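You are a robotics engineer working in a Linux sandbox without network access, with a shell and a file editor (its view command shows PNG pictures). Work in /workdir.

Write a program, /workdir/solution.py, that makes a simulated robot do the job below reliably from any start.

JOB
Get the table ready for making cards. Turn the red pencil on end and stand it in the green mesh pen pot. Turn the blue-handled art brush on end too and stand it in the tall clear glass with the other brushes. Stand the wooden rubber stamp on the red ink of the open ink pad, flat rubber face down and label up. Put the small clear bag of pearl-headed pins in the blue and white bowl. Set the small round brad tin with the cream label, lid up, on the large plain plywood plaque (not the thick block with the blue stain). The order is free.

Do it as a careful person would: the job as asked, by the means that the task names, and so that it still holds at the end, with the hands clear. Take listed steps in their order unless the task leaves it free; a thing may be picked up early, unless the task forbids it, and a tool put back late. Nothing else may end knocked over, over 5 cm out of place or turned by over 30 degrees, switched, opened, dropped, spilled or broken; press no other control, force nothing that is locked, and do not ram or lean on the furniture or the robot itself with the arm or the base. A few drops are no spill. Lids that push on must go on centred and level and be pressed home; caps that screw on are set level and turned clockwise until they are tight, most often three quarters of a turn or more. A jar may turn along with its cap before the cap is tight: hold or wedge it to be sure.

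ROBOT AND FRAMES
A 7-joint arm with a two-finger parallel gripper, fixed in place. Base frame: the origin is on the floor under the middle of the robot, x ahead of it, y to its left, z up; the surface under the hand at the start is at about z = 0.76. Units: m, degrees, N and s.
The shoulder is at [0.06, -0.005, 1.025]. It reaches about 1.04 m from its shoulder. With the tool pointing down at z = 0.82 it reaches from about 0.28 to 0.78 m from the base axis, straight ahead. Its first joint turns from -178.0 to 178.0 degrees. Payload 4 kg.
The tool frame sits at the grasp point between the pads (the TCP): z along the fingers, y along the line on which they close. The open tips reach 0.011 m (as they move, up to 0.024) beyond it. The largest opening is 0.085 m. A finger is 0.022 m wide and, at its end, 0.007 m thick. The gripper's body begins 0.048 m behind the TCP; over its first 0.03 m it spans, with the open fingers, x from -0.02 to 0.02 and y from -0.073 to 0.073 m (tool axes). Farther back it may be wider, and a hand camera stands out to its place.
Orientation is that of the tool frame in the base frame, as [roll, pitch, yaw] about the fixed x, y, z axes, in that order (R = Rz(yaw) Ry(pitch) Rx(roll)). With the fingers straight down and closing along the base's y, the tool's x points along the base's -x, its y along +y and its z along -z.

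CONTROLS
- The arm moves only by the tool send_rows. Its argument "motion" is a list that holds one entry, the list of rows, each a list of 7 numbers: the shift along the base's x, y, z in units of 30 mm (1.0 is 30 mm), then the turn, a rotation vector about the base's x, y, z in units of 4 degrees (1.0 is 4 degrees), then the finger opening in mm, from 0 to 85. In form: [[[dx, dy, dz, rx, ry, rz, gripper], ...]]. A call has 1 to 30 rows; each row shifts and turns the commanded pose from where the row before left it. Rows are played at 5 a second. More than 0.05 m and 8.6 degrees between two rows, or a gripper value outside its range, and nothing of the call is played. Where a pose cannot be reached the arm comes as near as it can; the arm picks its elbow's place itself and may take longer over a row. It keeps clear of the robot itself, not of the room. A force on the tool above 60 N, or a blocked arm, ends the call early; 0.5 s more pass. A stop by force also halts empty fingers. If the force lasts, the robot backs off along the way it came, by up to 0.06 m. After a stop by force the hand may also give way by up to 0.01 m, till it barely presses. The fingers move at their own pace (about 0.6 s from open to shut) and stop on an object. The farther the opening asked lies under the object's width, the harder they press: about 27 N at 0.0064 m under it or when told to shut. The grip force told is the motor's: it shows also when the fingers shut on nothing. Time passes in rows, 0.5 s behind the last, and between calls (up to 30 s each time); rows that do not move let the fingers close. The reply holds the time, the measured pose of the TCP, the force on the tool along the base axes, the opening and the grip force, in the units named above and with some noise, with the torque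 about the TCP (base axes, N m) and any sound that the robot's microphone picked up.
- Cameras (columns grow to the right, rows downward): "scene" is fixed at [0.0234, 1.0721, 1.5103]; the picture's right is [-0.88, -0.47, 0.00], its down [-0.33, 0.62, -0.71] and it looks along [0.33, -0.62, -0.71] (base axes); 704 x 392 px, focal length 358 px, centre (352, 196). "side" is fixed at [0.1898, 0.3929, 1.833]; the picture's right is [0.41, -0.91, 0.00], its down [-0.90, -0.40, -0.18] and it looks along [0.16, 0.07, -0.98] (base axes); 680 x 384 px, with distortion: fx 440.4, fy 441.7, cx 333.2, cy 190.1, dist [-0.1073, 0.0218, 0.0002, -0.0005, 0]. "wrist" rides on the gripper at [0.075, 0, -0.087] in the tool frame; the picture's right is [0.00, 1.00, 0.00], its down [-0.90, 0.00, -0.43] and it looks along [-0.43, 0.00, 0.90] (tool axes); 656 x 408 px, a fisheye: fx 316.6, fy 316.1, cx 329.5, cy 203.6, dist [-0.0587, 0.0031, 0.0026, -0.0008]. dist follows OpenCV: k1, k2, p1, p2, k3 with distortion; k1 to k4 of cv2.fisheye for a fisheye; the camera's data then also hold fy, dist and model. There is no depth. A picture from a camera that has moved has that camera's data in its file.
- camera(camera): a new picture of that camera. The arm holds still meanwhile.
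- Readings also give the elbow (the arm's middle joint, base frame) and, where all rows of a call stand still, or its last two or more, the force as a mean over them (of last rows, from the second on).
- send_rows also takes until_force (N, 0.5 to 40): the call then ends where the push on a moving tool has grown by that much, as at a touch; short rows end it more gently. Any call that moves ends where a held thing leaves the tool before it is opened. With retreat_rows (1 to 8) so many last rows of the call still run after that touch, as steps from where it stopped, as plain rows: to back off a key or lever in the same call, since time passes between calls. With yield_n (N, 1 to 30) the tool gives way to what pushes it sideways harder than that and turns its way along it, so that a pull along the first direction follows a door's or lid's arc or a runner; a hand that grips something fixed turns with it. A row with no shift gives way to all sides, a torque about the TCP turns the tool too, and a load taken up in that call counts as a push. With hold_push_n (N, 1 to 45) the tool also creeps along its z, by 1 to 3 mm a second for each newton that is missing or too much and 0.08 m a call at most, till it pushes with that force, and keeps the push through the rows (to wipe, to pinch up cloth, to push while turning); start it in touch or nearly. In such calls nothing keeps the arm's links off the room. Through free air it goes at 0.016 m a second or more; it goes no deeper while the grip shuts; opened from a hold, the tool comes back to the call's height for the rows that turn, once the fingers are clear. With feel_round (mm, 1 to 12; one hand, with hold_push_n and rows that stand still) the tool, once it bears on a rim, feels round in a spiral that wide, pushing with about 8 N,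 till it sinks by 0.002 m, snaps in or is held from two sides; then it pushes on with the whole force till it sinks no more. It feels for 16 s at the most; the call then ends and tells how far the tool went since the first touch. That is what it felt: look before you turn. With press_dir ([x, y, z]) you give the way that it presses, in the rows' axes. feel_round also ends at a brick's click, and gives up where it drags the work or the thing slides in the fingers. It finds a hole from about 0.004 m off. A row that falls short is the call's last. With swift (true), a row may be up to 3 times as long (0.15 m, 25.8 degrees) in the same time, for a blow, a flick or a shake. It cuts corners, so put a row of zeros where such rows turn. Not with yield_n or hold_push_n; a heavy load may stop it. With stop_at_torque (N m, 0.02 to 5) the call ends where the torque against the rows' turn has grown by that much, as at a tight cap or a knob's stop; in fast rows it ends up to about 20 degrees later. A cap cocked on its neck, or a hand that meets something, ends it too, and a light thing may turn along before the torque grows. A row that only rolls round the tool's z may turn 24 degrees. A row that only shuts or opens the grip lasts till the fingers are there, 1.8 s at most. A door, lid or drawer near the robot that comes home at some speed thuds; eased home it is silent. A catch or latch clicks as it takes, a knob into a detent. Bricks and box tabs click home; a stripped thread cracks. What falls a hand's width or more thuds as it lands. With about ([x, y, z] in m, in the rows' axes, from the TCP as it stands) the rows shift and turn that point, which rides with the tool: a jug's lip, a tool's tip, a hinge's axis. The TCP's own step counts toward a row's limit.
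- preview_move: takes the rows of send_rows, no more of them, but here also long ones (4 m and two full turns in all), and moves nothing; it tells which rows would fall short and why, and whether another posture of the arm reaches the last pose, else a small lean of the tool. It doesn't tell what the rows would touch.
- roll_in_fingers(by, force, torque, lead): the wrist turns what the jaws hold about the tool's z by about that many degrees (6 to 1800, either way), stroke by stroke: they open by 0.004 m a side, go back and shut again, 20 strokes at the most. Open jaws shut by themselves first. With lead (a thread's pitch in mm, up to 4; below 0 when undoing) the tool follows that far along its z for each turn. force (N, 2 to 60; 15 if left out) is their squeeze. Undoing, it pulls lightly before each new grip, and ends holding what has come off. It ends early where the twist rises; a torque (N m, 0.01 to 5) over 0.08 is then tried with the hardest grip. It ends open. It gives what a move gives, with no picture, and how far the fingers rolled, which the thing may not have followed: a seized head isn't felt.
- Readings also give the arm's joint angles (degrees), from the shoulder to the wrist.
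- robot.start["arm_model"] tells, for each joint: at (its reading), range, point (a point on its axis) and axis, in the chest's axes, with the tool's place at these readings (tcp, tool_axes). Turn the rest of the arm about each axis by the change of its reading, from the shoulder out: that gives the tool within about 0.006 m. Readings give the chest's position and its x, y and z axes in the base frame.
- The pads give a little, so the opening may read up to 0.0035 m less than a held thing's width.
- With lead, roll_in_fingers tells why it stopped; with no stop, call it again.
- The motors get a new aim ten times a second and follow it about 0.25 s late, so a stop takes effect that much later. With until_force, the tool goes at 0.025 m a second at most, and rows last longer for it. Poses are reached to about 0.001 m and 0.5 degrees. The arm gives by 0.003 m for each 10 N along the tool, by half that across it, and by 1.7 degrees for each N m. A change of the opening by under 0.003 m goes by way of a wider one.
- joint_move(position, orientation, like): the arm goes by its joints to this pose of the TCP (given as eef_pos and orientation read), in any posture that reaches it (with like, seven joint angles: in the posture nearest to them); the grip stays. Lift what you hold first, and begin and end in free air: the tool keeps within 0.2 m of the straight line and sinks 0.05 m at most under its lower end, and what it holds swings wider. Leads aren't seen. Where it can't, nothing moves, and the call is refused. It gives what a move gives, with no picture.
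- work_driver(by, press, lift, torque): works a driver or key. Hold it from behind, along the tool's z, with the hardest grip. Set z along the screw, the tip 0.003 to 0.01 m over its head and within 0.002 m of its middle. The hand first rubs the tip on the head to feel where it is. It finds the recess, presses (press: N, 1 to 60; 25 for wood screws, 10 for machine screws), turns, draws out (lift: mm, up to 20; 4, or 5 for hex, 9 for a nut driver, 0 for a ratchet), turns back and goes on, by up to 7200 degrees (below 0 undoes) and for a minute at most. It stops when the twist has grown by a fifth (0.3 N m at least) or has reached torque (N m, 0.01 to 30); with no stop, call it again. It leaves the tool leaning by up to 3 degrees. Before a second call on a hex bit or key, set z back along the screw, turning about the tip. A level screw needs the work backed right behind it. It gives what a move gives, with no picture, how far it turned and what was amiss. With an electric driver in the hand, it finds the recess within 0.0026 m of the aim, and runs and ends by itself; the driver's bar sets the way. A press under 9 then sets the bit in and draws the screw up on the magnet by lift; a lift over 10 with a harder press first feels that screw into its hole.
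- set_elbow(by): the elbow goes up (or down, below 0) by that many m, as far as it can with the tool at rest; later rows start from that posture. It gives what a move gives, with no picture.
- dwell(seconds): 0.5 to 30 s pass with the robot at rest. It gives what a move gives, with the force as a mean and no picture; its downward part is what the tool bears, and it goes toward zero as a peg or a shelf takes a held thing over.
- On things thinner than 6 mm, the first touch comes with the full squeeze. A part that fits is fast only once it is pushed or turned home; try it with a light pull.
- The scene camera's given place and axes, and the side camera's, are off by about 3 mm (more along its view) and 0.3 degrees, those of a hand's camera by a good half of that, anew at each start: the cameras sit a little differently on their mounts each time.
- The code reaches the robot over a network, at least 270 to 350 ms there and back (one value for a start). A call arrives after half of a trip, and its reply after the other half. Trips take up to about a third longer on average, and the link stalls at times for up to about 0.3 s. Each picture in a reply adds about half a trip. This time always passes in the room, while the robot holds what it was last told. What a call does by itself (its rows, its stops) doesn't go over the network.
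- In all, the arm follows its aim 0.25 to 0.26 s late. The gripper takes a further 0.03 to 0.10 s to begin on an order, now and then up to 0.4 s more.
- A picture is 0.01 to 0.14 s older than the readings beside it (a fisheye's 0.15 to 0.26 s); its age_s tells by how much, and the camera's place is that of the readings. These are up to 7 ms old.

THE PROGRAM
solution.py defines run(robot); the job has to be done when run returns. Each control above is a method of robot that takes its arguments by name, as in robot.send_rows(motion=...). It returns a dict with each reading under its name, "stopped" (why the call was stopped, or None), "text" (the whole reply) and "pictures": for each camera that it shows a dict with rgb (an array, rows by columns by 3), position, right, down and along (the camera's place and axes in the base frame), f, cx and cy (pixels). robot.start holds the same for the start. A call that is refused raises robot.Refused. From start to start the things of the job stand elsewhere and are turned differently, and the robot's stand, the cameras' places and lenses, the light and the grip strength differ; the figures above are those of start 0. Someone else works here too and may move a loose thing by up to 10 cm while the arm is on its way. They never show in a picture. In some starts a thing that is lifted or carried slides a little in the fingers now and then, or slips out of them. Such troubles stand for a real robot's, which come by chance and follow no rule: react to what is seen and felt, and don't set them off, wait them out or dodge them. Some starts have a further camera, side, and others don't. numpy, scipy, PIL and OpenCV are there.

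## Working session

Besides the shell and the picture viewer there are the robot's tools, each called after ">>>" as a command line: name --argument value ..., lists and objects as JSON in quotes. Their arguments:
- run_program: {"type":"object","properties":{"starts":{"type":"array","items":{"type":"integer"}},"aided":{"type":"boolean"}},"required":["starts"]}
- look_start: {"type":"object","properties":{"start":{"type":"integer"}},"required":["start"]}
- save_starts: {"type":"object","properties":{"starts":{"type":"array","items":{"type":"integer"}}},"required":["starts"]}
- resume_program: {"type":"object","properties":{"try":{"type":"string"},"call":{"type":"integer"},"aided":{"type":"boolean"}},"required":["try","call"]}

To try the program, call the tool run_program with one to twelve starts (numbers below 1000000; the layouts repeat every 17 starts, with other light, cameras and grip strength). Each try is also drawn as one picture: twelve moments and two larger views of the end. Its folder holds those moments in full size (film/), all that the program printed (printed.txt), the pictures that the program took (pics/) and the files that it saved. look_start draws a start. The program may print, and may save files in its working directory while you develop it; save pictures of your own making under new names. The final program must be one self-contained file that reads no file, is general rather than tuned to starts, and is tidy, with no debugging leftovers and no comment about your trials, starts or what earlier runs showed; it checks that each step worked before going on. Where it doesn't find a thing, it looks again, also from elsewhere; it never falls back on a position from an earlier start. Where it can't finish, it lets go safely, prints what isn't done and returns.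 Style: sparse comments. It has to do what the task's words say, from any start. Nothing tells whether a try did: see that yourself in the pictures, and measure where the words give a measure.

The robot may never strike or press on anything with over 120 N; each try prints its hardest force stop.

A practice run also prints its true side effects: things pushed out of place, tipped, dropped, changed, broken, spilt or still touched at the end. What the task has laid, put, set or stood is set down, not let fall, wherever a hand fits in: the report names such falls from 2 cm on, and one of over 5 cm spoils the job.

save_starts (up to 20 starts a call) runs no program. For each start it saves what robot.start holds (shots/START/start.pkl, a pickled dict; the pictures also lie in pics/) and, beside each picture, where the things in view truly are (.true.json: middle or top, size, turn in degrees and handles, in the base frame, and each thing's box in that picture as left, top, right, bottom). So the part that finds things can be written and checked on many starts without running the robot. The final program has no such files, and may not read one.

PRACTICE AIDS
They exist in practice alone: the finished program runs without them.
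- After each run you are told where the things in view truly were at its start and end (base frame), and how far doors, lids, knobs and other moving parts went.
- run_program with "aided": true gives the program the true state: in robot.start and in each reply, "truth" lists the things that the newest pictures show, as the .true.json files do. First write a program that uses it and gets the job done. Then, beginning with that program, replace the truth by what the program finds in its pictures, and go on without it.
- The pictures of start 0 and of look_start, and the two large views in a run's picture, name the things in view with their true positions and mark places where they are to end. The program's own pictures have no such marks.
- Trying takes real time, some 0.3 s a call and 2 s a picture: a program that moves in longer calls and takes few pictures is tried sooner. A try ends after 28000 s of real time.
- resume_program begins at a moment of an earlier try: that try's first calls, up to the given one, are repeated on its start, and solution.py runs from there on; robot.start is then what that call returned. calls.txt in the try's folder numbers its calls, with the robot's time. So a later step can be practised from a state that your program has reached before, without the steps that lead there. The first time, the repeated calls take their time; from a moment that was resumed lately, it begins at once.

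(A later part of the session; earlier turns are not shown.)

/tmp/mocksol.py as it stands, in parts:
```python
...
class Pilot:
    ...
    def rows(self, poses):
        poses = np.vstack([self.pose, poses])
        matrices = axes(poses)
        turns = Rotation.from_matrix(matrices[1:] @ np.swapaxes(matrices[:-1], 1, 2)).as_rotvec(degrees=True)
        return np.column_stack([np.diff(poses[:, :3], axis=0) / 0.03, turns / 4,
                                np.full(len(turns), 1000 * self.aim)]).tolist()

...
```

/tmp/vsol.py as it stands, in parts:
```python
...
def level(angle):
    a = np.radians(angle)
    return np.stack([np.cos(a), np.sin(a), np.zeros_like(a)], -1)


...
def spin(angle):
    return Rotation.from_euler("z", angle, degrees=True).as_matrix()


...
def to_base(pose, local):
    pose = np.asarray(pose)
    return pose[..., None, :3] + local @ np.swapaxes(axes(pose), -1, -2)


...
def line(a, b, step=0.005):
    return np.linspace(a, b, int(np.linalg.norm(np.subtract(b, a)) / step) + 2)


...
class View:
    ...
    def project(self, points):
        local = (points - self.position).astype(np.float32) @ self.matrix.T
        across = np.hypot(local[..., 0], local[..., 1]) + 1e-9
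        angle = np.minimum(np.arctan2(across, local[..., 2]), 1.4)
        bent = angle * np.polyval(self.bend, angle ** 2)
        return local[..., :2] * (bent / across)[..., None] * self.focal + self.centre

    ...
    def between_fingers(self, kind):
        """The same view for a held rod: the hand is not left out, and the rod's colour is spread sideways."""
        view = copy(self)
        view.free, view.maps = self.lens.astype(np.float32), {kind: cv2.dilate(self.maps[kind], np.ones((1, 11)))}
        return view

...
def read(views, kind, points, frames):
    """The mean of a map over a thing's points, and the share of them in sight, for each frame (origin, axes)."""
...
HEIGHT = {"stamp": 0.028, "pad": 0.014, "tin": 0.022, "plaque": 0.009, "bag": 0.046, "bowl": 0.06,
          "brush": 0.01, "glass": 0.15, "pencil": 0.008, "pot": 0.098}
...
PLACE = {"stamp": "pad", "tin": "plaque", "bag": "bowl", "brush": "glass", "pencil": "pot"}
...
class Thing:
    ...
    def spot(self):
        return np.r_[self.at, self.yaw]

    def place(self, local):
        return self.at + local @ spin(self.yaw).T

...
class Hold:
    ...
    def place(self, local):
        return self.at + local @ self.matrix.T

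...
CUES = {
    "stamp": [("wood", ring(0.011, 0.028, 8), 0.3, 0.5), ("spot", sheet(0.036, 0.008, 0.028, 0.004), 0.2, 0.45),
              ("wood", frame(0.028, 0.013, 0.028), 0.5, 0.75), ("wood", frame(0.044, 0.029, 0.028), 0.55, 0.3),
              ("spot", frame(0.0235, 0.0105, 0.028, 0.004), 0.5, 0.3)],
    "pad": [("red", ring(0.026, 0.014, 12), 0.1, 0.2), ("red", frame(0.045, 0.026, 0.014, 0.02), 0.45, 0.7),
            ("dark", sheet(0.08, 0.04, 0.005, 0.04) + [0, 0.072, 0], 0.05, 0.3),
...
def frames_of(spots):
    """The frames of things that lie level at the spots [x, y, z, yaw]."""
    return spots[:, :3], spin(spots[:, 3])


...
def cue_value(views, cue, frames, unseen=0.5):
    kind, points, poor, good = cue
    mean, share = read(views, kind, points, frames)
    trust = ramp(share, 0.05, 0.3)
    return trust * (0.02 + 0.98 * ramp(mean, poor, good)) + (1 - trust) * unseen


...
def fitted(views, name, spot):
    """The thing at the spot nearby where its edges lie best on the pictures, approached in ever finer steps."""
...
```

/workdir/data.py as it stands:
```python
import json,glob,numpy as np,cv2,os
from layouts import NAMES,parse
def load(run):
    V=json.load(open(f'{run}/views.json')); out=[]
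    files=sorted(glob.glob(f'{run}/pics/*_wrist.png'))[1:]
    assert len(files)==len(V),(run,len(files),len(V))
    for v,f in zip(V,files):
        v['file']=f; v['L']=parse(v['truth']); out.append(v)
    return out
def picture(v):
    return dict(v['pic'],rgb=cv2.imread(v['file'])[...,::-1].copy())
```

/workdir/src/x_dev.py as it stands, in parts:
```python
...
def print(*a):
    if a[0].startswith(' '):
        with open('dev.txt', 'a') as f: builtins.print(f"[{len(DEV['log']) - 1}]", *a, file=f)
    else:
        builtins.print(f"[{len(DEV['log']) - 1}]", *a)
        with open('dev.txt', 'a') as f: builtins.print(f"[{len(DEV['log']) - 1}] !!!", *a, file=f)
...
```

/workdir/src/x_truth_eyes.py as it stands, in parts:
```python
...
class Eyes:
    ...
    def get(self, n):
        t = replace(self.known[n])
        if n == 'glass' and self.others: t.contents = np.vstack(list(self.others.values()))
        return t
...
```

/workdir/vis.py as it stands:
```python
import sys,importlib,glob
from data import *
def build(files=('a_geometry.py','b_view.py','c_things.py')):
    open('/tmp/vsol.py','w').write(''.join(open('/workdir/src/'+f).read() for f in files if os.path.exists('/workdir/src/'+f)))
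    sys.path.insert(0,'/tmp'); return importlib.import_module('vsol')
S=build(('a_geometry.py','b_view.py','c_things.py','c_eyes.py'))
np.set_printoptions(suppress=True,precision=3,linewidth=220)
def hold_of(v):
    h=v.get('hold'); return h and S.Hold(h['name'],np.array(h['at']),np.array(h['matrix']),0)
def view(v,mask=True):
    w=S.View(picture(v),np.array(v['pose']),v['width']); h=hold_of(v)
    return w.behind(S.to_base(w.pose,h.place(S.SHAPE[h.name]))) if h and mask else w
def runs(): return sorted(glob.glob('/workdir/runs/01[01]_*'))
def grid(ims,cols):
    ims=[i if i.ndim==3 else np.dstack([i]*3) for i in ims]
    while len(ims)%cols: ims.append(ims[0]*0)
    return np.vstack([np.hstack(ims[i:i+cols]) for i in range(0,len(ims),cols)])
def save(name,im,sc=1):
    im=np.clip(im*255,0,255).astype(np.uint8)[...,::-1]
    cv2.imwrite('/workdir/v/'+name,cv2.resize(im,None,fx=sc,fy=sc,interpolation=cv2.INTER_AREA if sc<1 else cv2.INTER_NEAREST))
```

```bash
cd /workdir && export OMP_NUM_THREADS=1 OPENBLAS_NUM_THREADS=1 && cat layouts.py | head -50 && cat > t14.py <<'E'
from vis import *
def cues(w,name,spot):
    fr=S.frames_of(spot[None]); return [(c[0],round(float(S.read([w],c[0],c[1],fr)[0][0]),2),round(float(S.read([w],c[0],c[1],fr)[1][0]),2),round(float(S.cue_value([w],c,fr)[0]),2)) for c in S.CUES[name][1:]]
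for run,idx,name in (('204',(23,24,28,32),'tin'),('207',(21,79),'tin'),('219',(14,16,18,19),'pad'),('219',(49,54),'glass'),('219',(64,65,69,77,78),'pencil')):
    V=load(f'runs/012_start{run}')
    for i in idx:
        v=V[i]; w=view(v); f=S.fitted([w],name,np.array(v['things'][name]))
        print(run,i,name,v['tag'],f.spot()-np.array(v['things'][name]),round(float(f.score),2),round(float(f.seen),2),round(float(f.sharp),2),cues(w,name,f.spot()))
ims=[]
for run,i in (('204',24),('207',21),('219',14),('219',49),('219',65),('219',78)):
    v=load(f'runs/012_start{run}')[i]; ims.append(picture(v)['rgb']/255)
save('a.png',grid(ims,2))
E
python3 t14.py
```

```text
import pickle,json,glob,numpy as np
NAMES = {"rubber stamp": "stamp", "ink pad": "pad", "round brad tin": "tin", "plywood plaque": "plaque", "bag of pearl pins": "bag",
         "cereal bowl": "bowl", "art brush": "brush", "tall glass": "glass", "pencil": "pencil", "pen pot": "pot"}
def parse(things,L=None):
    L={} if L is None else L
    for t in things:
        n=NAMES.get(t['name'])
        if not n or (n=='pad' and 'top' not in t): continue
        c=t.get('centre',t.get('top'))
        if n=='brush' and t['tilt']>60 and c[2]>.85: continue
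        L[n]=(c[0],c[1],t['yaw'],c[2],t.get('tilt',0))
    return L
def layout(s):
    L={}
    for f in glob.glob(f'/workdir/shots/{s%17}/pics/*.true.json'): parse(json.load(open(f))['things'],L)
    return L
if __name__=='__main__':
    A=[layout(s) for s in range(17)]
    for n in NAMES.values():
        P=np.array([[L[n][0]-L['tin'][0]+.606,L[n][1]-L['tin'][1]+.572] for L in A]); Q=np.array([L[n][:2] for L in A])
        r=np.hypot(Q[:,0]-.06,Q[:,1])
        print(n,P.min(0).round(2),P.max(0).round(2),'r',r.min().round(2),r.max().round(2))
204 23 tin look/take/bring [-0.001 -0.     0.     0.   ] 1.0 1.0 0.89 [('label', 0.59, 1.0, 1.0), ('wood', 0.0, 1.0, 1.0), ('line', 0.0, 1.0, 1.0), ('print', 0.25, 1.0, 1.0), ('red', 0.03, 1.0, 1.0), ('spot', 0.21, 1.0, 1.0)]
204 24 tin look/take/bring [ 0.    -0.001  0.     0.   ] 0.25 1.0 0.68 [('label', 0.32, 1.0, 0.25), ('wood', 0.0, 1.0, 1.0), ('line', 0.0, 1.0, 1.0), ('print', 0.24, 1.0, 1.0), ('red', 0.03, 1.0, 1.0), ('spot', 0.23, 1.0, 1.0)]
204 28 tin look/take/bring [ 0. -0.  0.  0.] 0.28 1.0 0.68 [('label', 0.33, 1.0, 0.28), ('wood', 0.0, 1.0, 1.0), ('line', 0.0, 1.0, 1.0), ('print', 0.25, 1.0, 1.0), ('red', 0.04, 1.0, 1.0), ('spot', 0.23, 1.0, 1.0)]
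204 32 tin look/take/bring [-0. -0.  0.  0.] 0.32 1.0 0.68 [('label', 0.34, 1.0, 0.32), ('wood', 0.0, 1.0, 1.0), ('line', 0.0, 1.0, 1.0), ('print', 0.24, 1.0, 1.0), ('red', 0.03, 1.0, 1.0), ('spot', 0.23, 1.0, 1.0)]
207 21 tin look/look_from/inspect [0.002 0.003 0.    0.   ] 0.0 1.0 0.19 [('label', 0.36, 1.0, 0.38), ('wood', 0.0, 1.0, 1.0), ('line', 0.02, 1.0, 1.0), ('print', 0.05, 1.0, 0.21), ('red', 0.0, 1.0, 1.0), ('spot', 0.08, 1.0, 0.4)]
207 79 tin look/look_from/inspect [0.003 0.    0.    0.   ] 0.02 1.0 0.21 [('label', 0.39, 1.0, 0.48), ('wood', 0.0, 1.0, 1.0), ('line', 0.02, 1.0, 1.0), ('print', 0.07, 1.0, 0.44), ('red', 0.0, 1.0, 1.0), ('spot', 0.08, 1.0, 0.46)]
219 14 pad look/aligned/set_down [0. 0. 0. 0.] 0.0 0.0 0.0 [('red', 0.0, 0.0, 0.5), ('dark', 0.91, 0.33, 1.0), ('red', 0.0, 0.0, 0.5), ('dark', 0.0, 0.0, 0.5)]
219 16 pad look/aligned/set_down [0. 0. 0. 0.] 0.0 0.0 0.0 [('red', 0.0, 0.0, 0.5), ('dark', 0.91, 0.33, 1.0), ('red', 0.0, 0.0, 0.5), ('dark', 0.0, 0.0, 0.5)]
219 18 pad look/aligned/set_down [0. 0. 0. 0.] 0.0 0.0 0.0 [('red', 0.0, 0.0, 0.5), ('dark', 0.91, 0.33, 1.0), ('red', 0.0, 0.0, 0.5), ('dark', 0.0, 0.0, 0.5)]
219 19 pad look/aligned/set_down [-0.003  0.002  0.     0.425] 0.42 0.18 1.26 [('red', 0.0, 0.0, 0.5), ('dark', 0.93, 0.42, 1.0), ('red', 0.0, 0.31, 1.0), ('dark', 1.0, 0.22, 0.83)]
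219 49 glass look/aligned/stand [0.    0.001 0.    0.   ] 0.15 0.15 0.5 [('line', 0.92, 0.16, 0.71), ('line', 0.11, 0.11, 0.62), ('green', 0.0, 0.15, 0.7), ('red', 0.0, 0.0, 0.5)]
219 54 glass look/aligned/stand [-0.001  0.001  0.     0.   ] 0.5 0.32 0.64 [('line', 0.79, 0.31, 1.0), ('line', 0.15, 0.31, 1.0), ('green', 0.0, 0.3, 1.0), ('red', 0.0, 0.01, 0.5)]
219 64 pencil look/take/bring [ 0.006 -0.     0.    -0.2  ] 1.0 1.0 2.5 [('red', 0.98, 1.0, 1.0), ('red', 0.85, 1.0, 1.0), ('red', 0.84, 1.0, 1.0), ('red', 0.0, 1.0, 1.0), ('red', 0.0, 1.0, 1.0), ('red', 0.01, 1.0, 1.0), ('red', 0.52, 1.0, 1.0), ('red', 0.0, 1.0, 1.0)]
219 65 pencil look/take/bring [-0.006  0.     0.     1.732] 0.76 1.0 2.1 [('red', 0.79, 1.0, 1.0), ('red', 0.77, 1.0, 1.0), ('red', 0.67, 1.0, 1.0), ('red', 0.0, 1.0, 1.0), ('red', 0.0, 1.0, 1.0), ('red', 0.04, 1.0, 1.0), ('red', 0.16, 1.0, 0.76), ('red', 0.0, 1.0, 1.0)]
219 69 pencil look/take/bring [-0.005 -0.001  0.    -1.666] 1.0 1.0 2.16 [('red', 0.79, 1.0, 1.0), ('red', 0.77, 1.0, 1.0), ('red', 0.69, 1.0, 1.0), ('red', 0.0, 1.0, 1.0), ('red', 0.0, 1.0, 1.0), ('red', 0.05, 1.0, 1.0), ('red', 0.21, 1.0, 1.0), ('red', 0.0, 1.0, 1.0)]
219 77 pencil look/take/bring [-0.006 -0.001  0.     2.465] 0.39 1.0 2.07 [('red', 0.73, 1.0, 1.0), ('red', 0.72, 1.0, 1.0), ('red', 0.71, 1.0, 1.0), ('red', 0.0, 1.0, 1.0), ('red', 0.0, 1.0, 1.0), ('red', 0.09, 1.0, 1.0), ('red', 0.09, 1.0, 0.39), ('red', 0.0, 1.0, 1.0)]
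219 78 pencil look/take/bring [-0.001  0.     0.    -0.999] 0.02 1.0 1.76 [('red', 0.64, 1.0, 1.0), ('red', 0.48, 1.0, 1.0), ('red', 0.73, 1.0, 1.0), ('red', 0.0, 1.0, 1.0), ('red', 0.0, 1.0, 1.0), ('red', 0.08, 1.0, 1.0), ('red', 0.02, 1.0, 0.02), ('red', 0.0, 1.0, 1.0)]
```

View /workdir/v/a.png

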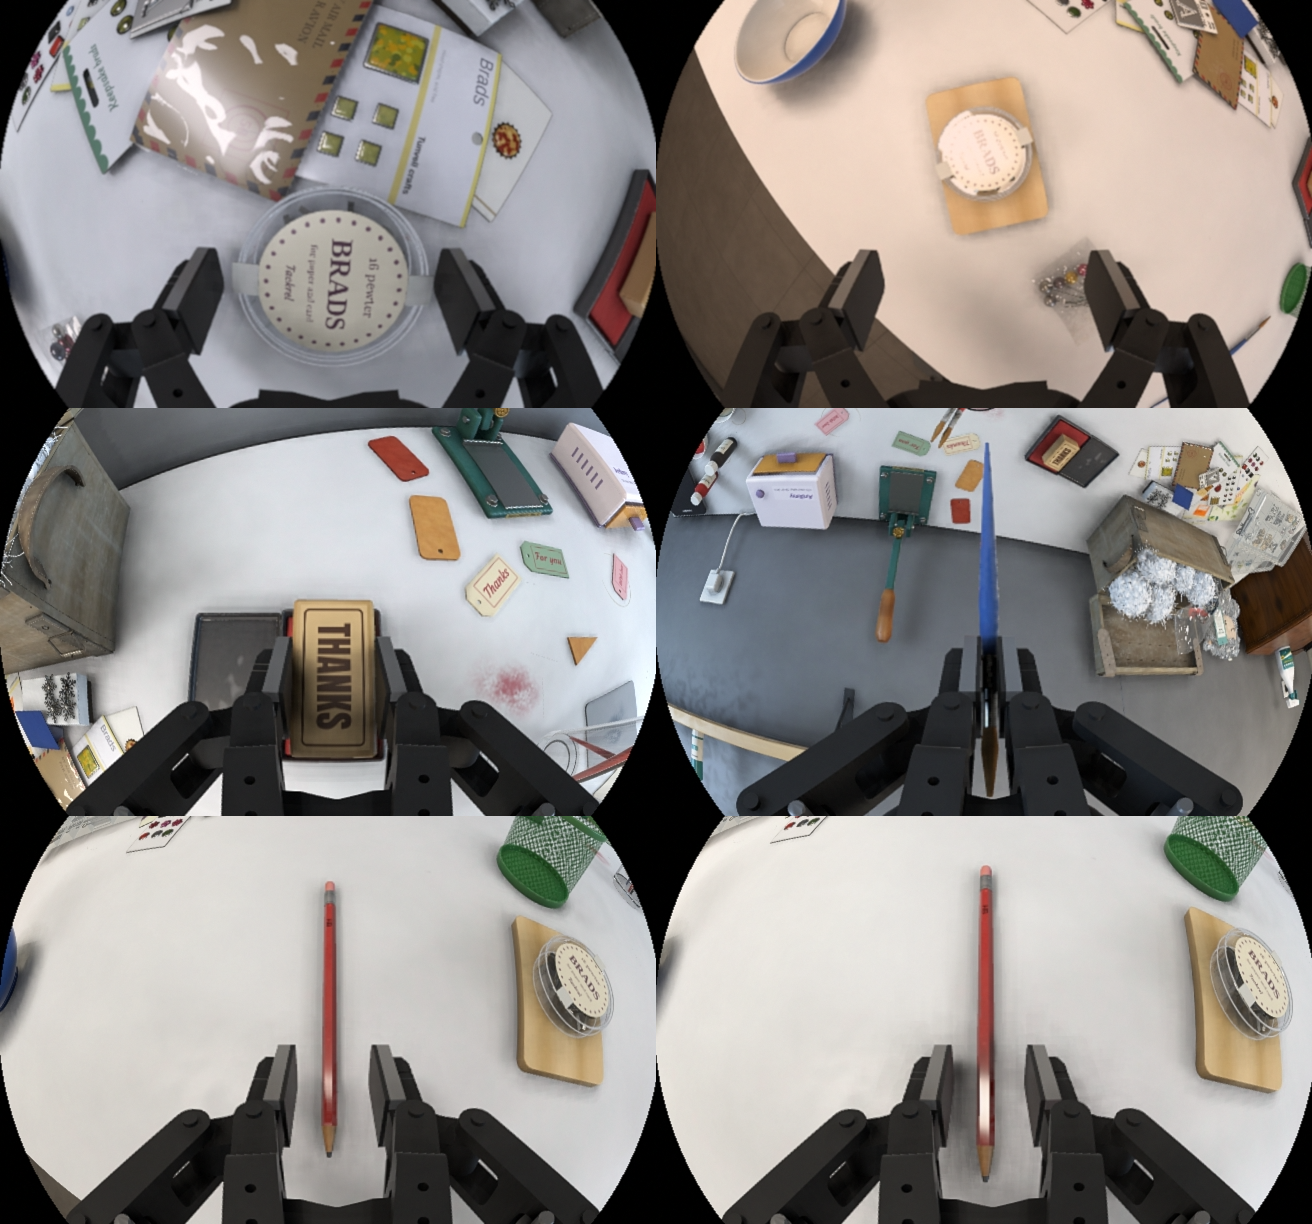

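```bash
cd /workdir && export OMP_NUM_THREADS=1 OPENBLAS_NUM_THREADS=1 && cat t6.py | head -60; cat > t15.py <<'E'
# hint fits: at the true place and at false places, in close views
from vis import *
import pickle
from multiprocessing import Pool
def one(run):
    rng=np.random.default_rng(1); out=[]
    for i,v in enumerate(load(run)):
        w=None
        for n,t in v['L'].items():
            if v.get('hold') and v['hold']['name']==n or t[4]>20: continue
            cam=np.array(v['pic']['position']); z=t[3]-S.HEIGHT[n]/2 if n!='pad' else S.TABLE
            z=S.TABLE if abs(z-S.TABLE)<.006 or n not in S.PLACE else z
            if n in('pad','plaque','bowl') and any(S.PLACE.get(m)==n and np.hypot(u[0]-t[0],u[1]-t[1])<.06 and not(v.get('hold') and v['hold']['name']==m) for m,u in v['L'].items()): continue
            spot=np.array([t[0],t[1],z,t[2]])
            if np.linalg.norm(spot[:2]-np.array(v['pose'][:2]))>.1 or np.linalg.norm(spot[:3]-cam)>.42: continue
            w=w or view(v)
            fs=[S.fitted([w],n,spot+[0,0,0,d]) for d in ((0,180) if n in('pad',) else (0,))]
            f=max(fs,key=lambda f:f.score)
            out.append((run[-8:],i,n,True,float(f.score),float(f.seen),float(f.sharp),float(np.linalg.norm(f.at-spot[:3]))))
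            for k in range(4):
                d=rng.uniform(.025,.1)*S.level(rng.uniform(0,360))
                g=S.fitted([w],n,f.spot()+np.r_[d,0])
                if np.linalg.norm(g.at-f.at)>.012: out.append((run[-8:],i,n,False,float(g.score),float(g.seen),float(g.sharp),float(np.linalg.norm(g.at-f.at))))
    return out
if __name__=='__main__':
    R=sum(Pool(2).map(one,sorted(glob.glob('/workdir/runs/01[0-9]_*')),1),[])
    for n in S.CUES:
        T=np.array([r[4:] for r in R if r[2]==n and r[3] and r[5]>.3]); F=np.array([r[4:] for r in R if r[2]==n and not r[3] and r[5]>.3])
        H=sum(r[2]==n and r[3] and r[5]<=.3 for r in R)
        print(n,len(T),'hidden',H,'true<.3/.1/.05',[(T[:,0]<x).sum() for x in(.3,.1,.05)],'err',np.percentile(T[:,3],[50,95,100]).round(4),'| false',len(F),'>.3/.1/.05/.02',[(F[:,0]>x).sum() for x in(.3,.1,.05,.02)])
    print([ (r[0],r[1],r[2],round(r[4],2),round(r[5],2),round(r[6],2)) for r in R if r[3] and r[5]>.3 and r[4]<.1])
E
time python3 t15.py
```

```text
# local search in every single view, for every resting thing
from vis import *
from multiprocessing import Pool
import pickle,time
def resting(n,t): return abs(t[3]-.76-(S.HEIGHT[n]/2 if n!='pad' else .014))<.0045
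def one(r):
    V=load(r); L={}; out=[]
    for v in V[:6]: L.update(v['L'])
    for i,v in enumerate(V):
        L.update(v['L']); w=view(v)
        for n in S.CUES:
            t=L[n]
            if (v['hold'] and v['hold']['name']==n) or not resting(n,t): continue
            c=np.array(t[:2]); d=np.linalg.norm(w.position-[*c,.76+S.HEIGHT[n]])
            if d>.6: continue
            t0=time.time()
            f=S.search([w],n,S.grid(c-.13,c+.13,.003))
            tr=S.fitted([w],n,np.r_[c,.76,t[2]])
            out.append(dict(run=r[-8:],i=i,n=n,tag=v['tag'],d=d,true=(tr.score,tr.seen,tr.sharp,np.linalg.norm(tr.at[:2]-c)),found=f and (f.score,f.seen,f.sharp,np.linalg.norm(f.at[:2]-c),f.yaw-t[2]),cpu=time.time()-t0))
    return out
if __name__=='__main__':
    A=[x for o in Pool(2).map(one,runs()[1:],1) for x in o]; pickle.dump(A,open('/tmp/t6.pkl','wb'))
stamp 64 hidden 0 true<.3/.1/.05 [np.int64(0), np.int64(0), np.int64(0)] err [0.002 0.004 0.008] | false 248 >.3/.1/.05/.02 [np.int64(0), np.int64(1), np.int64(1), np.int64(2)]
pad 28 hidden 7 true<.3/.1/.05 [np.int64(0), np.int64(0), np.int64(0)] err [0.002 0.004 0.004] | false 121 >.3/.1/.05/.02 [np.int64(4), np.int64(8), np.int64(13), np.int64(13)]
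plaque 29 hidden 1 true<.3/.1/.05 [np.int64(0), np.int64(0), np.int64(0)] err [0.002 0.004 0.004] | false 106 >.3/.1/.05/.02 [np.int64(0), np.int64(8), np.int64(12), np.int64(13)]
tin 61 hidden 3 true<.3/.1/.05 [np.int64(6), np.int64(4), np.int64(4)] err [0.002 0.004 0.005] | false 240 >.3/.1/.05/.02 [np.int64(0), np.int64(0), np.int64(1), np.int64(1)]
bag 59 hidden 0 true<.3/.1/.05 [np.int64(2), np.int64(1), np.int64(1)] err [0.003 0.004 0.005] | false 224 >.3/.1/.05/.02 [np.int64(0), np.int64(0), np.int64(0), np.int64(0)]
bowl 29 hidden 0 true<.3/.1/.05 [np.int64(0), np.int64(0), np.int64(0)] err [0.002 0.004 0.004] | false 95 >.3/.1/.05/.02 [np.int64(0), np.int64(0), np.int64(0), np.int64(0)]
pot 58 hidden 0 true<.3/.1/.05 [np.int64(0), np.int64(0), np.int64(0)] err [0.002 0.004 0.005] | false 216 >.3/.1/.05/.02 [np.int64(0), np.int64(0), np.int64(1), np.int64(1)]
glass 22 hidden 3 true<.3/.1/.05 [np.int64(0), np.int64(0), np.int64(0)] err [0.003 0.005 0.005] | false 86 >.3/.1/.05/.02 [np.int64(0), np.int64(0), np.int64(0), np.int64(0)]
brush 57 hidden 1 true<.3/.1/.05 [np.int64(1), np.int64(0), np.int64(0)] err [0.002 0.004 0.006] | false 207 >.3/.1/.05/.02 [np.int64(0), np.int64(0), np.int64(0), np.int64(1)]
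pencil 63 hidden 4 true<.3/.1/.05 [np.int64(5), np.int64(2), np.int64(0)] err [0.003 0.008 0.009] | false 245 >.3/.1/.05/.02 [np.int64(0), np.int64(0), np.int64(0), np.int64(1)]
[('start112', 12, 'bag', 0.0, 0.49, 0.8), ('start207', 21, 'tin', 0.0, 1.0, 0.18), ('start207', 22, 'tin', 0.0, 1.0, 0.1), ('start207', 79, 'tin', 0.01, 1.0, 0.19), ('start207', 80, 'tin', 0.0, 1.0, 0.18), ('start219', 36, 'pencil', 0.06, 0.39, 1.85), ('start219', 78, 'pencil', 0.06, 1.0, 1.77)]
real	0m19.708s
user	0m30.148s
sys	0m3.838s
```

```bash
cd /workdir && export OMP_NUM_THREADS=1 OPENBLAS_NUM_THREADS=1 && cat > t16.py <<'E'
from vis import *
import sys
ims=[]
for run in sorted(glob.glob('/workdir/runs/01[0-9]_*')):
    V=load(run); rows=[]
    for i,v in enumerate(V):
        B=[t for t in v['truth'] if t['name']=='art brush' and t['tilt']>40]; G=[t for t in v['truth'] if t['name']=='tall glass']
        if G: g=np.array(G[0]['centre'])
        if len(B)>=3 and G and ('stand' in v['tag'] or i>6 and 'inspect' in v['tag']):
            s=' | '.join(f"{(np.array(t['centre'])-[g[0],g[1],.76]).round(3).tolist()} {t['tilt']} {t['yaw']}" for t in B)
            if not rows or rows[-1][1]!=s: rows.append((f"{i} {v['tag'][5:14]}",s))
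    print(run[-12:])
    if sys.argv[1:] and sys.argv[1] in run:
        for r in rows: print('  ',*r)
    else:
        for r in rows[:1]+rows[-1:]: print('  ',*r)
E
python3 t16.py 204
```

```text
s/010_start1
   33 sh/inspec [-0.011, -0.018, 0.126] 84 -120.0 | [0.001, -0.022, 0.126] 87 -89.0 | [0.02, -0.002, 0.124] 95 -44.0
   52 /deliver [-0.017, 0.012, 0.125] 97 153.0 | [0.02, -0.002, 0.124] 95 -44.0 | [-0.011, -0.018, 0.126] 84 -120.0 | [0.001, -0.022, 0.126] 87 -89.0
/010_start20
   9 sh/inspec [-0.015, 0.013, 0.124] 95 99.0 | [0.013, 0.017, 0.126] 87 54.0 | [0.019, 0.008, 0.126] 84 23.0
   61 /deliver [-0.015, 0.013, 0.124] 95 99.0 | [0.013, 0.017, 0.126] 87 54.0 | [0.019, 0.008, 0.126] 84 23.0
/010_start38
   29 sh/inspec [0.013, 0.016, 0.124] 95 13.0 | [0.009, -0.019, 0.126] 84 -64.0 | [0.018, -0.011, 0.126] 87 -33.0
   48 /deliver [-0.021, 0.0, 0.125] 97 168.0 | [0.013, 0.016, 0.124] 95 13.0 | [0.018, -0.011, 0.126] 87 -33.0 | [0.009, -0.019, 0.126] 84 -64.0
/010_start56
   39 /deliver [0.0, 0.007, 0.282] 90 105.0 | [-0.016, -0.013, 0.126] 84 -140.0 | [-0.007, -0.021, 0.126] 87 -109.0 | [0.018, -0.009, 0.124] 95 -64.0
   43 sh/inspec [-0.008, 0.019, 0.125] 95 109.0 | [-0.016, -0.013, 0.126] 84 -140.0 | [-0.007, -0.021, 0.126] 87 -109.0 | [0.018, -0.009, 0.124] 95 -64.0
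011_start102
   10 sh/inspec [-0.02, 0.005, 0.126] 84 168.0 | [-0.02, -0.007, 0.126] 87 -161.0 | [0.004, -0.02, 0.124] 95 -116.0
   10 sh/inspec [-0.02, 0.005, 0.126] 84 168.0 | [-0.02, -0.007, 0.126] 87 -161.0 | [0.004, -0.02, 0.124] 95 -116.0
011_start108
   10 sh/inspec [-0.017, -0.013, 0.126] 84 -143.0 | [-0.008, -0.02, 0.126] 87 -112.0 | [0.018, -0.01, 0.124] 95 -67.0
   10 sh/inspec [-0.017, -0.013, 0.126] 84 -143.0 | [-0.008, -0.02, 0.126] 87 -112.0 | [0.018, -0.01, 0.124] 95 -67.0
011_start109
   11 sh/inspec [0.007, 0.018, 0.124] 95 30.0 | [0.014, -0.015, 0.126] 84 -46.0 | [0.021, -0.006, 0.126] 87 -15.0
   11 sh/inspec [0.007, 0.018, 0.124] 95 30.0 | [0.014, -0.015, 0.126] 84 -46.0 | [0.021, -0.006, 0.126] 87 -15.0
011_start110
   10 sh/inspec [-0.011, 0.018, 0.126] 84 123.0 | [-0.019, 0.009, 0.126] 87 154.0 | [-0.011, -0.017, 0.124] 95 -161.0
   11 sh/inspec [-0.019, 0.009, 0.126] 87 154.0 | [-0.011, 0.018, 0.126] 84 123.0 | [-0.011, -0.017, 0.124] 95 -161.0
011_start111
   10 sh/inspec [0.02, 0.001, 0.124] 95 -35.0 | [0.004, -0.021, 0.126] 87 -80.0 | [-0.008, -0.02, 0.126] 84 -111.0
   11 sh/inspec [-0.008, -0.02, 0.126] 84 -111.0 | [0.004, -0.021, 0.126] 87 -80.0 | [0.02, 0.001, 0.124] 95 -35.0
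011_start112
   10 sh/inspec [0.02, 0.002, 0.124] 95 -33.0 | [-0.007, -0.02, 0.126] 84 -109.0 | [0.005, -0.021, 0.126] 87 -78.0
   11 sh/inspec [-0.007, -0.02, 0.126] 84 -109.0 | [0.005, -0.021, 0.126] 87 -78.0 | [0.02, 0.002, 0.124] 95 -33.0
011_start113
   10 sh/inspec [0.003, 0.021, 0.126] 84 82.0 | [-0.009, 0.02, 0.126] 87 113.0 | [-0.019, -0.006, 0.124] 95 158.0
   13 sh/inspec [-0.019, -0.006, 0.124] 95 158.0 | [-0.009, 0.02, 0.126] 87 113.0 | [0.003, 0.021, 0.126] 84 82.0
011_start114
   10 sh/inspec [0.013, -0.015, 0.124] 95 -86.0 | [-0.02, -0.006, 0.126] 84 -162.0 | [-0.014, -0.017, 0.126] 87 -131.0
   11 sh/inspec [-0.02, -0.006, 0.126] 84 -162.0 | [-0.014, -0.017, 0.126] 87 -131.0 | [0.013, -0.015, 0.124] 95 -86.0
011_start115
   10 sh/inspec [0.016, 0.014, 0.126] 87 42.0 | [0.021, 0.004, 0.126] 84 11.0 | [-0.012, 0.016, 0.124] 95 87.0
   12 sh/inspec [-0.012, 0.016, 0.124] 95 87.0 | [0.016, 0.014, 0.126] 87 42.0 | [0.021, 0.004, 0.126] 84 11.0
011_start116
   10 sh/inspec [0.002, 0.021, 0.126] 84 85.0 | [-0.01, 0.019, 0.126] 87 116.0 | [-0.019, -0.007, 0.124] 95 162.0
   14 sh/inspec [-0.01, 0.019, 0.126] 87 116.0 | [-0.019, -0.007, 0.124] 95 162.0 | [0.002, 0.021, 0.126] 84 85.0
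011_start117
   10 sh/inspec [-0.004, 0.02, 0.126] 84 103.0 | [-0.015, 0.015, 0.126] 87 134.0 | [-0.016, -0.012, 0.124] 95 179.0
   14 sh/inspec [-0.015, 0.015, 0.126] 87 134.0 | [-0.016, -0.012, 0.124] 95 179.0 | [-0.004, 0.02, 0.126] 84 103.0
011_start118
   11 sh/inspec [-0.017, 0.012, 0.126] 84 145.0 | [-0.022, 0.001, 0.126] 87 176.0 | [-0.004, -0.02, 0.124] 95 -139.0
   14 sh/inspec [-0.022, 0.001, 0.126] 87 176.0 | [-0.017, 0.012, 0.126] 84 145.0 | [-0.004, -0.02, 0.124] 95 -139.0
012_start204
   10 look_from [-0.02, 0.005, 0.126] 84 168.0 | [-0.02, -0.007, 0.126] 87 -161.0 | [0.004, -0.02, 0.124] 95 -116.0
   45 look_from [-0.02, -0.007, 0.126] 87 -161.0 | [-0.02, 0.005, 0.126] 84 168.0 | [0.004, -0.02, 0.124] 95 -116.0
   46 look_from [-0.02, 0.005, 0.126] 84 168.0 | [-0.02, -0.007, 0.126] 87 -161.0 | [0.004, -0.02, 0.124] 95 -116.0
   47 look_from [-0.02, -0.007, 0.126] 87 -161.0 | [0.004, -0.02, 0.124] 95 -116.0 | [-0.02, 0.005, 0.126] 84 168.0
   48 look_from [-0.02, 0.005, 0.126] 84 168.0 | [-0.02, -0.007, 0.126] 87 -161.0 | [0.004, -0.02, 0.124] 95 -116.0
   56 aligned/s [-0.054, 0.003, 0.384] 90 -101.0 | [-0.02, 0.005, 0.126] 84 168.0 | [-0.02, -0.007, 0.126] 87 -161.0 | [0.004, -0.02, 0.124] 95 -116.0
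   57 aligned/s [-0.001, 0.004, 0.384] 90 -77.0 | [-0.02, 0.005, 0.126] 84 168.0 | [-0.02, -0.007, 0.126] 87 -161.0 | [0.004, -0.02, 0.124] 95 -116.0
   58 aligned/s [-0.004, 0.004, 0.283] 89 -56.0 | [-0.02, 0.005, 0.126] 84 168.0 | [-0.02, -0.007, 0.126] 87 -161.0 | [0.004, -0.02, 0.124] 95 -116.0
   59 aligned/s [-0.005, 0.004, 0.234] 86 -13.0 | [-0.02, 0.005, 0.126] 84 168.0 | [-0.02, -0.007, 0.126] 87 -161.0 | [0.004, -0.02, 0.124] 95 -116.0
   60 stand/del [-0.001, 0.01, 0.124] 76 12.0 | [-0.021, 0.001, 0.126] 83 -176.0 | [-0.02, -0.008, 0.126] 86 -159.0 | [0.003, -0.019, 0.124] 94 -120.0
   61 look_from [0.012, 0.007, 0.121] 69 3.0 | [-0.019, -0.009, 0.126] 86 -150.0 | [-0.02, -0.001, 0.126] 83 -172.0 | [0.003, -0.019, 0.124] 94 -120.0
   66 aligned/s [0.012, 0.007, 0.121] 69 3.0 | [-0.02, -0.001, 0.126] 83 -172.0 | [-0.019, -0.009, 0.126] 86 -150.0 | [0.003, -0.019, 0.124] 94 -120.0
   73 look_from [0.012, 0.007, 0.121] 69 3.0 | [-0.019, -0.009, 0.126] 86 -150.0 | [-0.02, -0.001, 0.126] 83 -172.0 | [0.003, -0.019, 0.124] 94 -120.0
   76 look_from [0.012, 0.007, 0.121] 69 3.0 | [-0.02, -0.001, 0.126] 83 -172.0 | [-0.019, -0.009, 0.126] 86 -150.0 | [0.003, -0.019, 0.124] 94 -120.0
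012_start207
   13 look_from [-0.015, 0.013, 0.124] 95 99.0 | [0.013, 0.017, 0.126] 87 54.0 | [0.019, 0.008, 0.126] 84 23.0
   56 look_from [-0.013, -0.018, 0.126] 95 -119.0 | [-0.015, 0.013, 0.124] 95 97.0 | [0.013, 0.017, 0.126] 87 54.0 | [0.019, 0.008, 0.126] 84 23.0
012_start219
   10 look_from [-0.015, 0.015, 0.126] 87 134.0 | [-0.004, 0.02, 0.126] 84 103.0 | [-0.016, -0.012, 0.124] 95 179.0
   89 look_from [0.001, 0.022, 0.126] 94 81.0 | [0.013, -0.004, 0.12] 109 -36.0 | [0.008, -0.01, 0.12] 82 -45.0 | [-0.016, -0.005, 0.121] 89 152.0
```

```bash
cd /workdir && export OMP_NUM_THREADS=1 OPENBLAS_NUM_THREADS=1 && cat > t17.py <<'E'
from vis import *
V=load('runs/012_start204'); ims=[]; maps=[]
for i in (56,57,58,59,60):
    v=V[i]; w=view(v,False); im=picture(v)['rgb']/255.; h=hold_of(V[56])
    m=np.dstack([w.between_fingers('blue').maps['blue']]*3)
    for x in(-.112,.053):
        p=w.project(S.to_base(w.pose,h.place(np.array([[x,0,.005]]))))[0]
        for k in(im,m): cv2.line(k,(int(p[0])+12,int(p[1])),(int(p[0])+22,int(p[1])),(1,0,0),1)
    ims.append(im[:330,260:400]); maps.append(m[:330,260:400])
save('a.png',np.vstack([np.hstack(ims),np.hstack(maps)]),2)
E
python3 t17.py
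```

```text
(no output)
```

View /workdir/v/a.png

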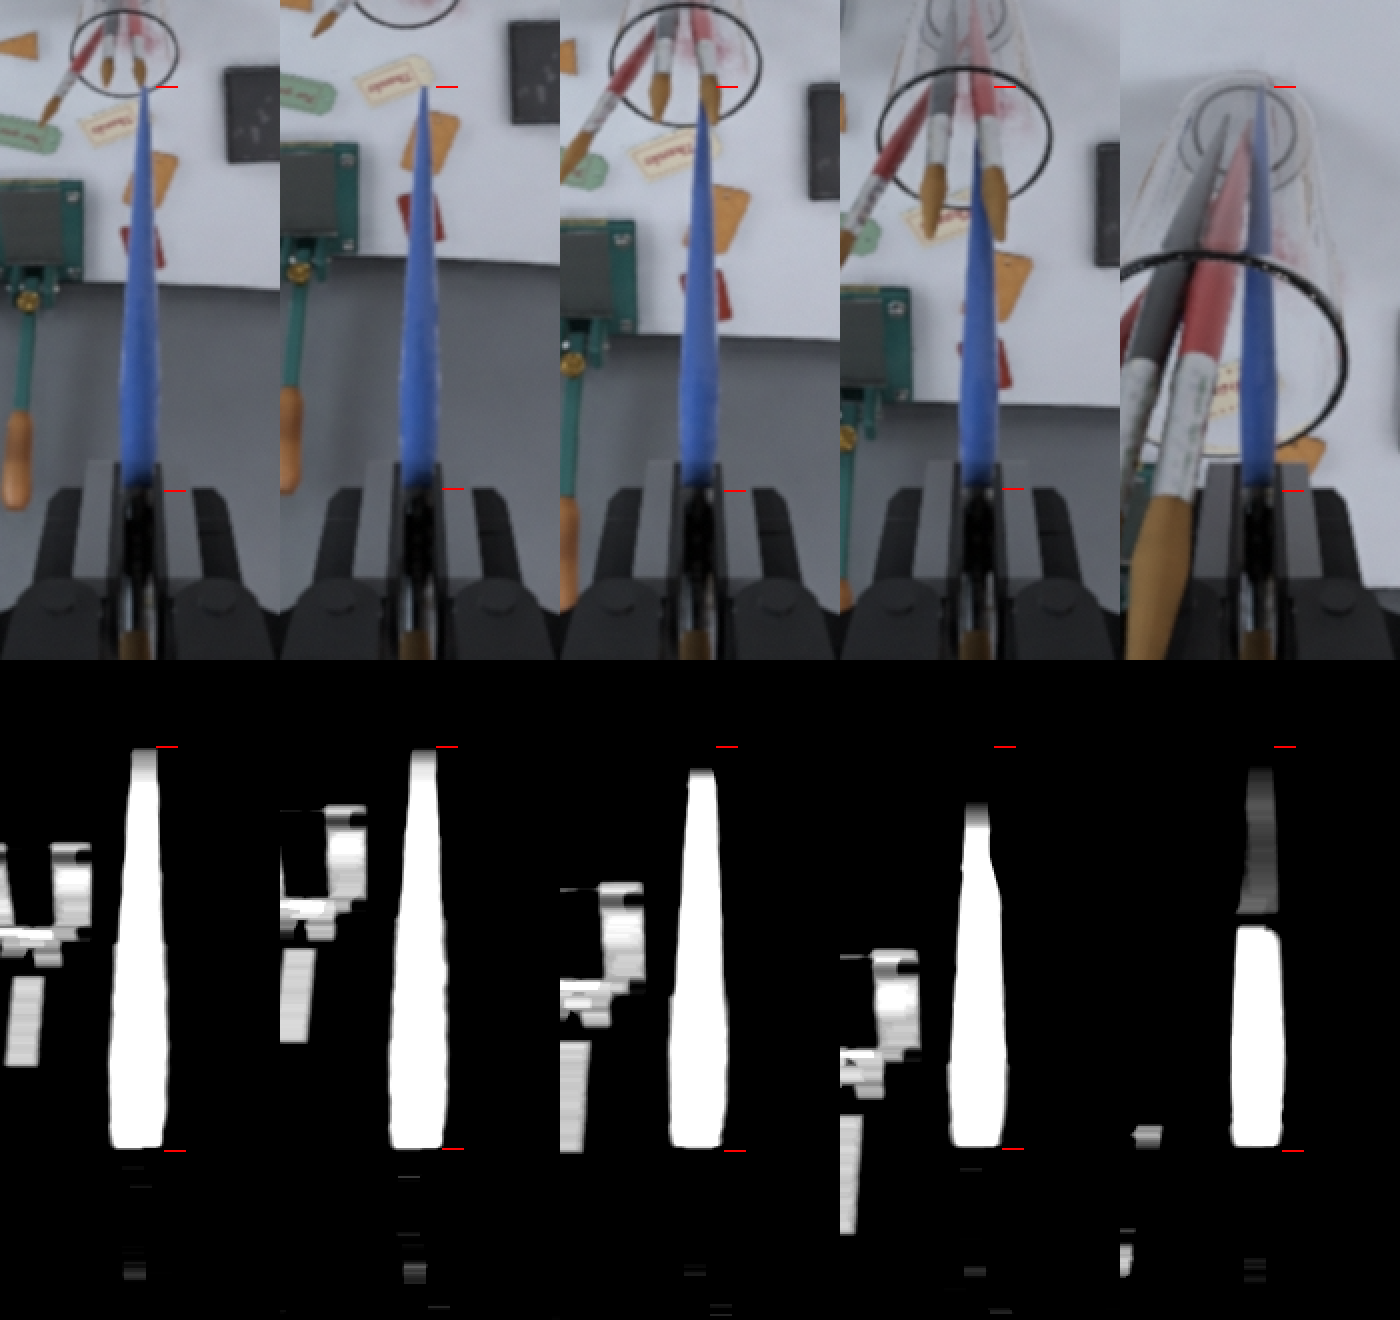

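```bash
cd /workdir && export OMP_NUM_THREADS=1 OPENBLAS_NUM_THREADS=1 && ls runs/012_start219; grep -ril "pushed" runs/012_start219/*.txt runs/012_start219/*.json 2>/dev/null; cat > t18.py <<'E'
from vis import *
# fit the lean of each standing brush from its head, given true centre and yaw
for run,idx in (('012_start204',(45,46,47,56,58)),('011_start110',None),('011_start113',None),('011_start116',None),('011_start118',None),('010_start38',None)):
    V=load('runs/'+run); use=[]
    for i,v in enumerate(V):
        B=[t for t in v['truth'] if t['name']=='art brush' and t['tilt']>40 and t['centre'][2]<.9]; G=[t for t in v['truth'] if t['name']=='tall glass']
        if len(B)==3 and G and (idx is None or i in idx) and np.linalg.norm(np.array(v['pic']['position'])-G[0]['centre'])<.48: use.append(view(v,False)); BB=B; g=G[0]
    print(run,len(use),g.get('size'),g['yaw'])
    for t in sorted(BB,key=lambda t:t['tilt']):
        c=np.array(t['centre']); best=[]
        for lean in np.arange(2,14,.5):
            d=np.sin(np.radians(lean))*S.level(t['yaw'])+np.cos(np.radians(lean))*S.UP
            best.append((S.read(use,'wood',S.line(c+.088*d,c+.102*d,.002),(np.zeros((1,3)),np.eye(3)[None]))[0][0],lean))
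        b=np.array(best); w=np.maximum(b[:,0]-.8*b[:,0].max(),0); lean=(w*b[:,1]).sum()/w.sum(); d=np.sin(np.radians(lean))*S.level(t['yaw'])+np.cos(np.radians(lean))*S.UP
        loc=lambda p:((p-[*g['centre'][:2],.76])@S.spin(g['yaw']))
        print('  ',t['tilt'],t.get('size'),round(lean,1),round(b[:,0].max(),2),'foot',loc(c-.1125*d),'rim',loc(c+.025*d),'top',loc(c+.1125*d))
E
python3 t18.py
```

```text
calls.txt
dev.txt
film
film.png
pics
printed.txt
solution.py
views.json
012_start204 5 [0.064, 0.062, 0.15] 149.0
   84 [0.225, 0.009, 0.01] 5.7 0.97 foot [0.009 0.002 0.014] rim [0.022 0.007 0.151] top [0.03  0.01  0.238]
   87 [0.225, 0.009, 0.01] 5.0 0.74 foot [0.007 0.009 0.014] rim [0.015 0.018 0.151] top [0.02  0.024 0.238]
   95 [0.225, 0.009, 0.01] 10.4 0.81 foot [-0.012 -0.005  0.013] rim [-0.014  0.02   0.149] top [-0.016  0.035  0.235]
011_start110 11 [0.064, 0.062, 0.15] 105.0
   84 [0.225, 0.009, 0.01] 6.0 1.0 foot [0.009 0.002 0.014] rim [0.023 0.007 0.151] top [0.031 0.01  0.238]
   87 [0.225, 0.009, 0.01] 6.1 0.77 foot [0.006 0.007 0.014] rim [0.015 0.018 0.151] top [0.021 0.025 0.238]
   95 [0.225, 0.009, 0.01] 10.4 1.0 foot [-0.012 -0.005  0.013] rim [-0.014  0.02   0.149] top [-0.015  0.035  0.235]
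011_start113 12 [0.064, 0.062, 0.15] 64.0
   84 [0.225, 0.009, 0.01] 6.2 1.0 foot [0.009 0.003 0.014] rim [0.023 0.007 0.151] top [0.032 0.01  0.238]
   87 [0.225, 0.009, 0.01] 5.9 0.95 foot [0.006 0.008 0.014] rim [0.016 0.019 0.151] top [0.022 0.026 0.238]
   95 [0.225, 0.009, 0.01] 12.5 1.0 foot [-0.012 -0.01   0.014] rim [-0.014  0.02   0.148] top [-0.015  0.039  0.234]
011_start116 11 [0.064, 0.062, 0.15] 67.0
   84 [0.225, 0.009, 0.01] 6.2 0.99 foot [0.008 0.003 0.014] rim [0.023 0.007 0.151] top [0.032 0.01  0.238]
   87 [0.225, 0.009, 0.01] 6.4 1.0 foot [0.005 0.007 0.014] rim [0.015 0.019 0.151] top [0.022 0.026 0.238]
   95 [0.225, 0.009, 0.01] 12.0 1.0 foot [-0.012 -0.009  0.014] rim [-0.014  0.02   0.148] top [-0.016  0.038  0.234]
011_start118 10 [0.064, 0.062, 0.15] 127.0
   84 [0.225, 0.009, 0.01] 6.0 0.91 foot [0.009 0.003 0.014] rim [0.022 0.007 0.151] top [0.031 0.01  0.238]
   87 [0.225, 0.009, 0.01] 6.4 0.59 foot [0.006 0.008 0.014] rim [0.016 0.019 0.151] top [0.022 0.026 0.238]
   95 [0.225, 0.009, 0.01] 11.0 0.93 foot [-0.012 -0.006  0.014] rim [-0.014  0.02   0.149] top [-0.015  0.037  0.234]
010_start38 21 [0.064, 0.062, 0.15] -82.0
   84 [0.225, 0.009, 0.01] 5.4 0.86 foot [0.01  0.003 0.014] rim [0.022 0.007 0.151] top [0.03  0.01  0.238]
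   87 [0.225, 0.009, 0.01] 5.8 0.52 foot [0.006 0.008 0.014] rim [0.015 0.018 0.151] top [0.021 0.025 0.238]
   95 [0.225, 0.009, 0.01] 11.9 0.82 foot [-0.012 -0.008  0.014] rim [-0.014  0.02   0.148] top [-0.016  0.038  0.234]
```

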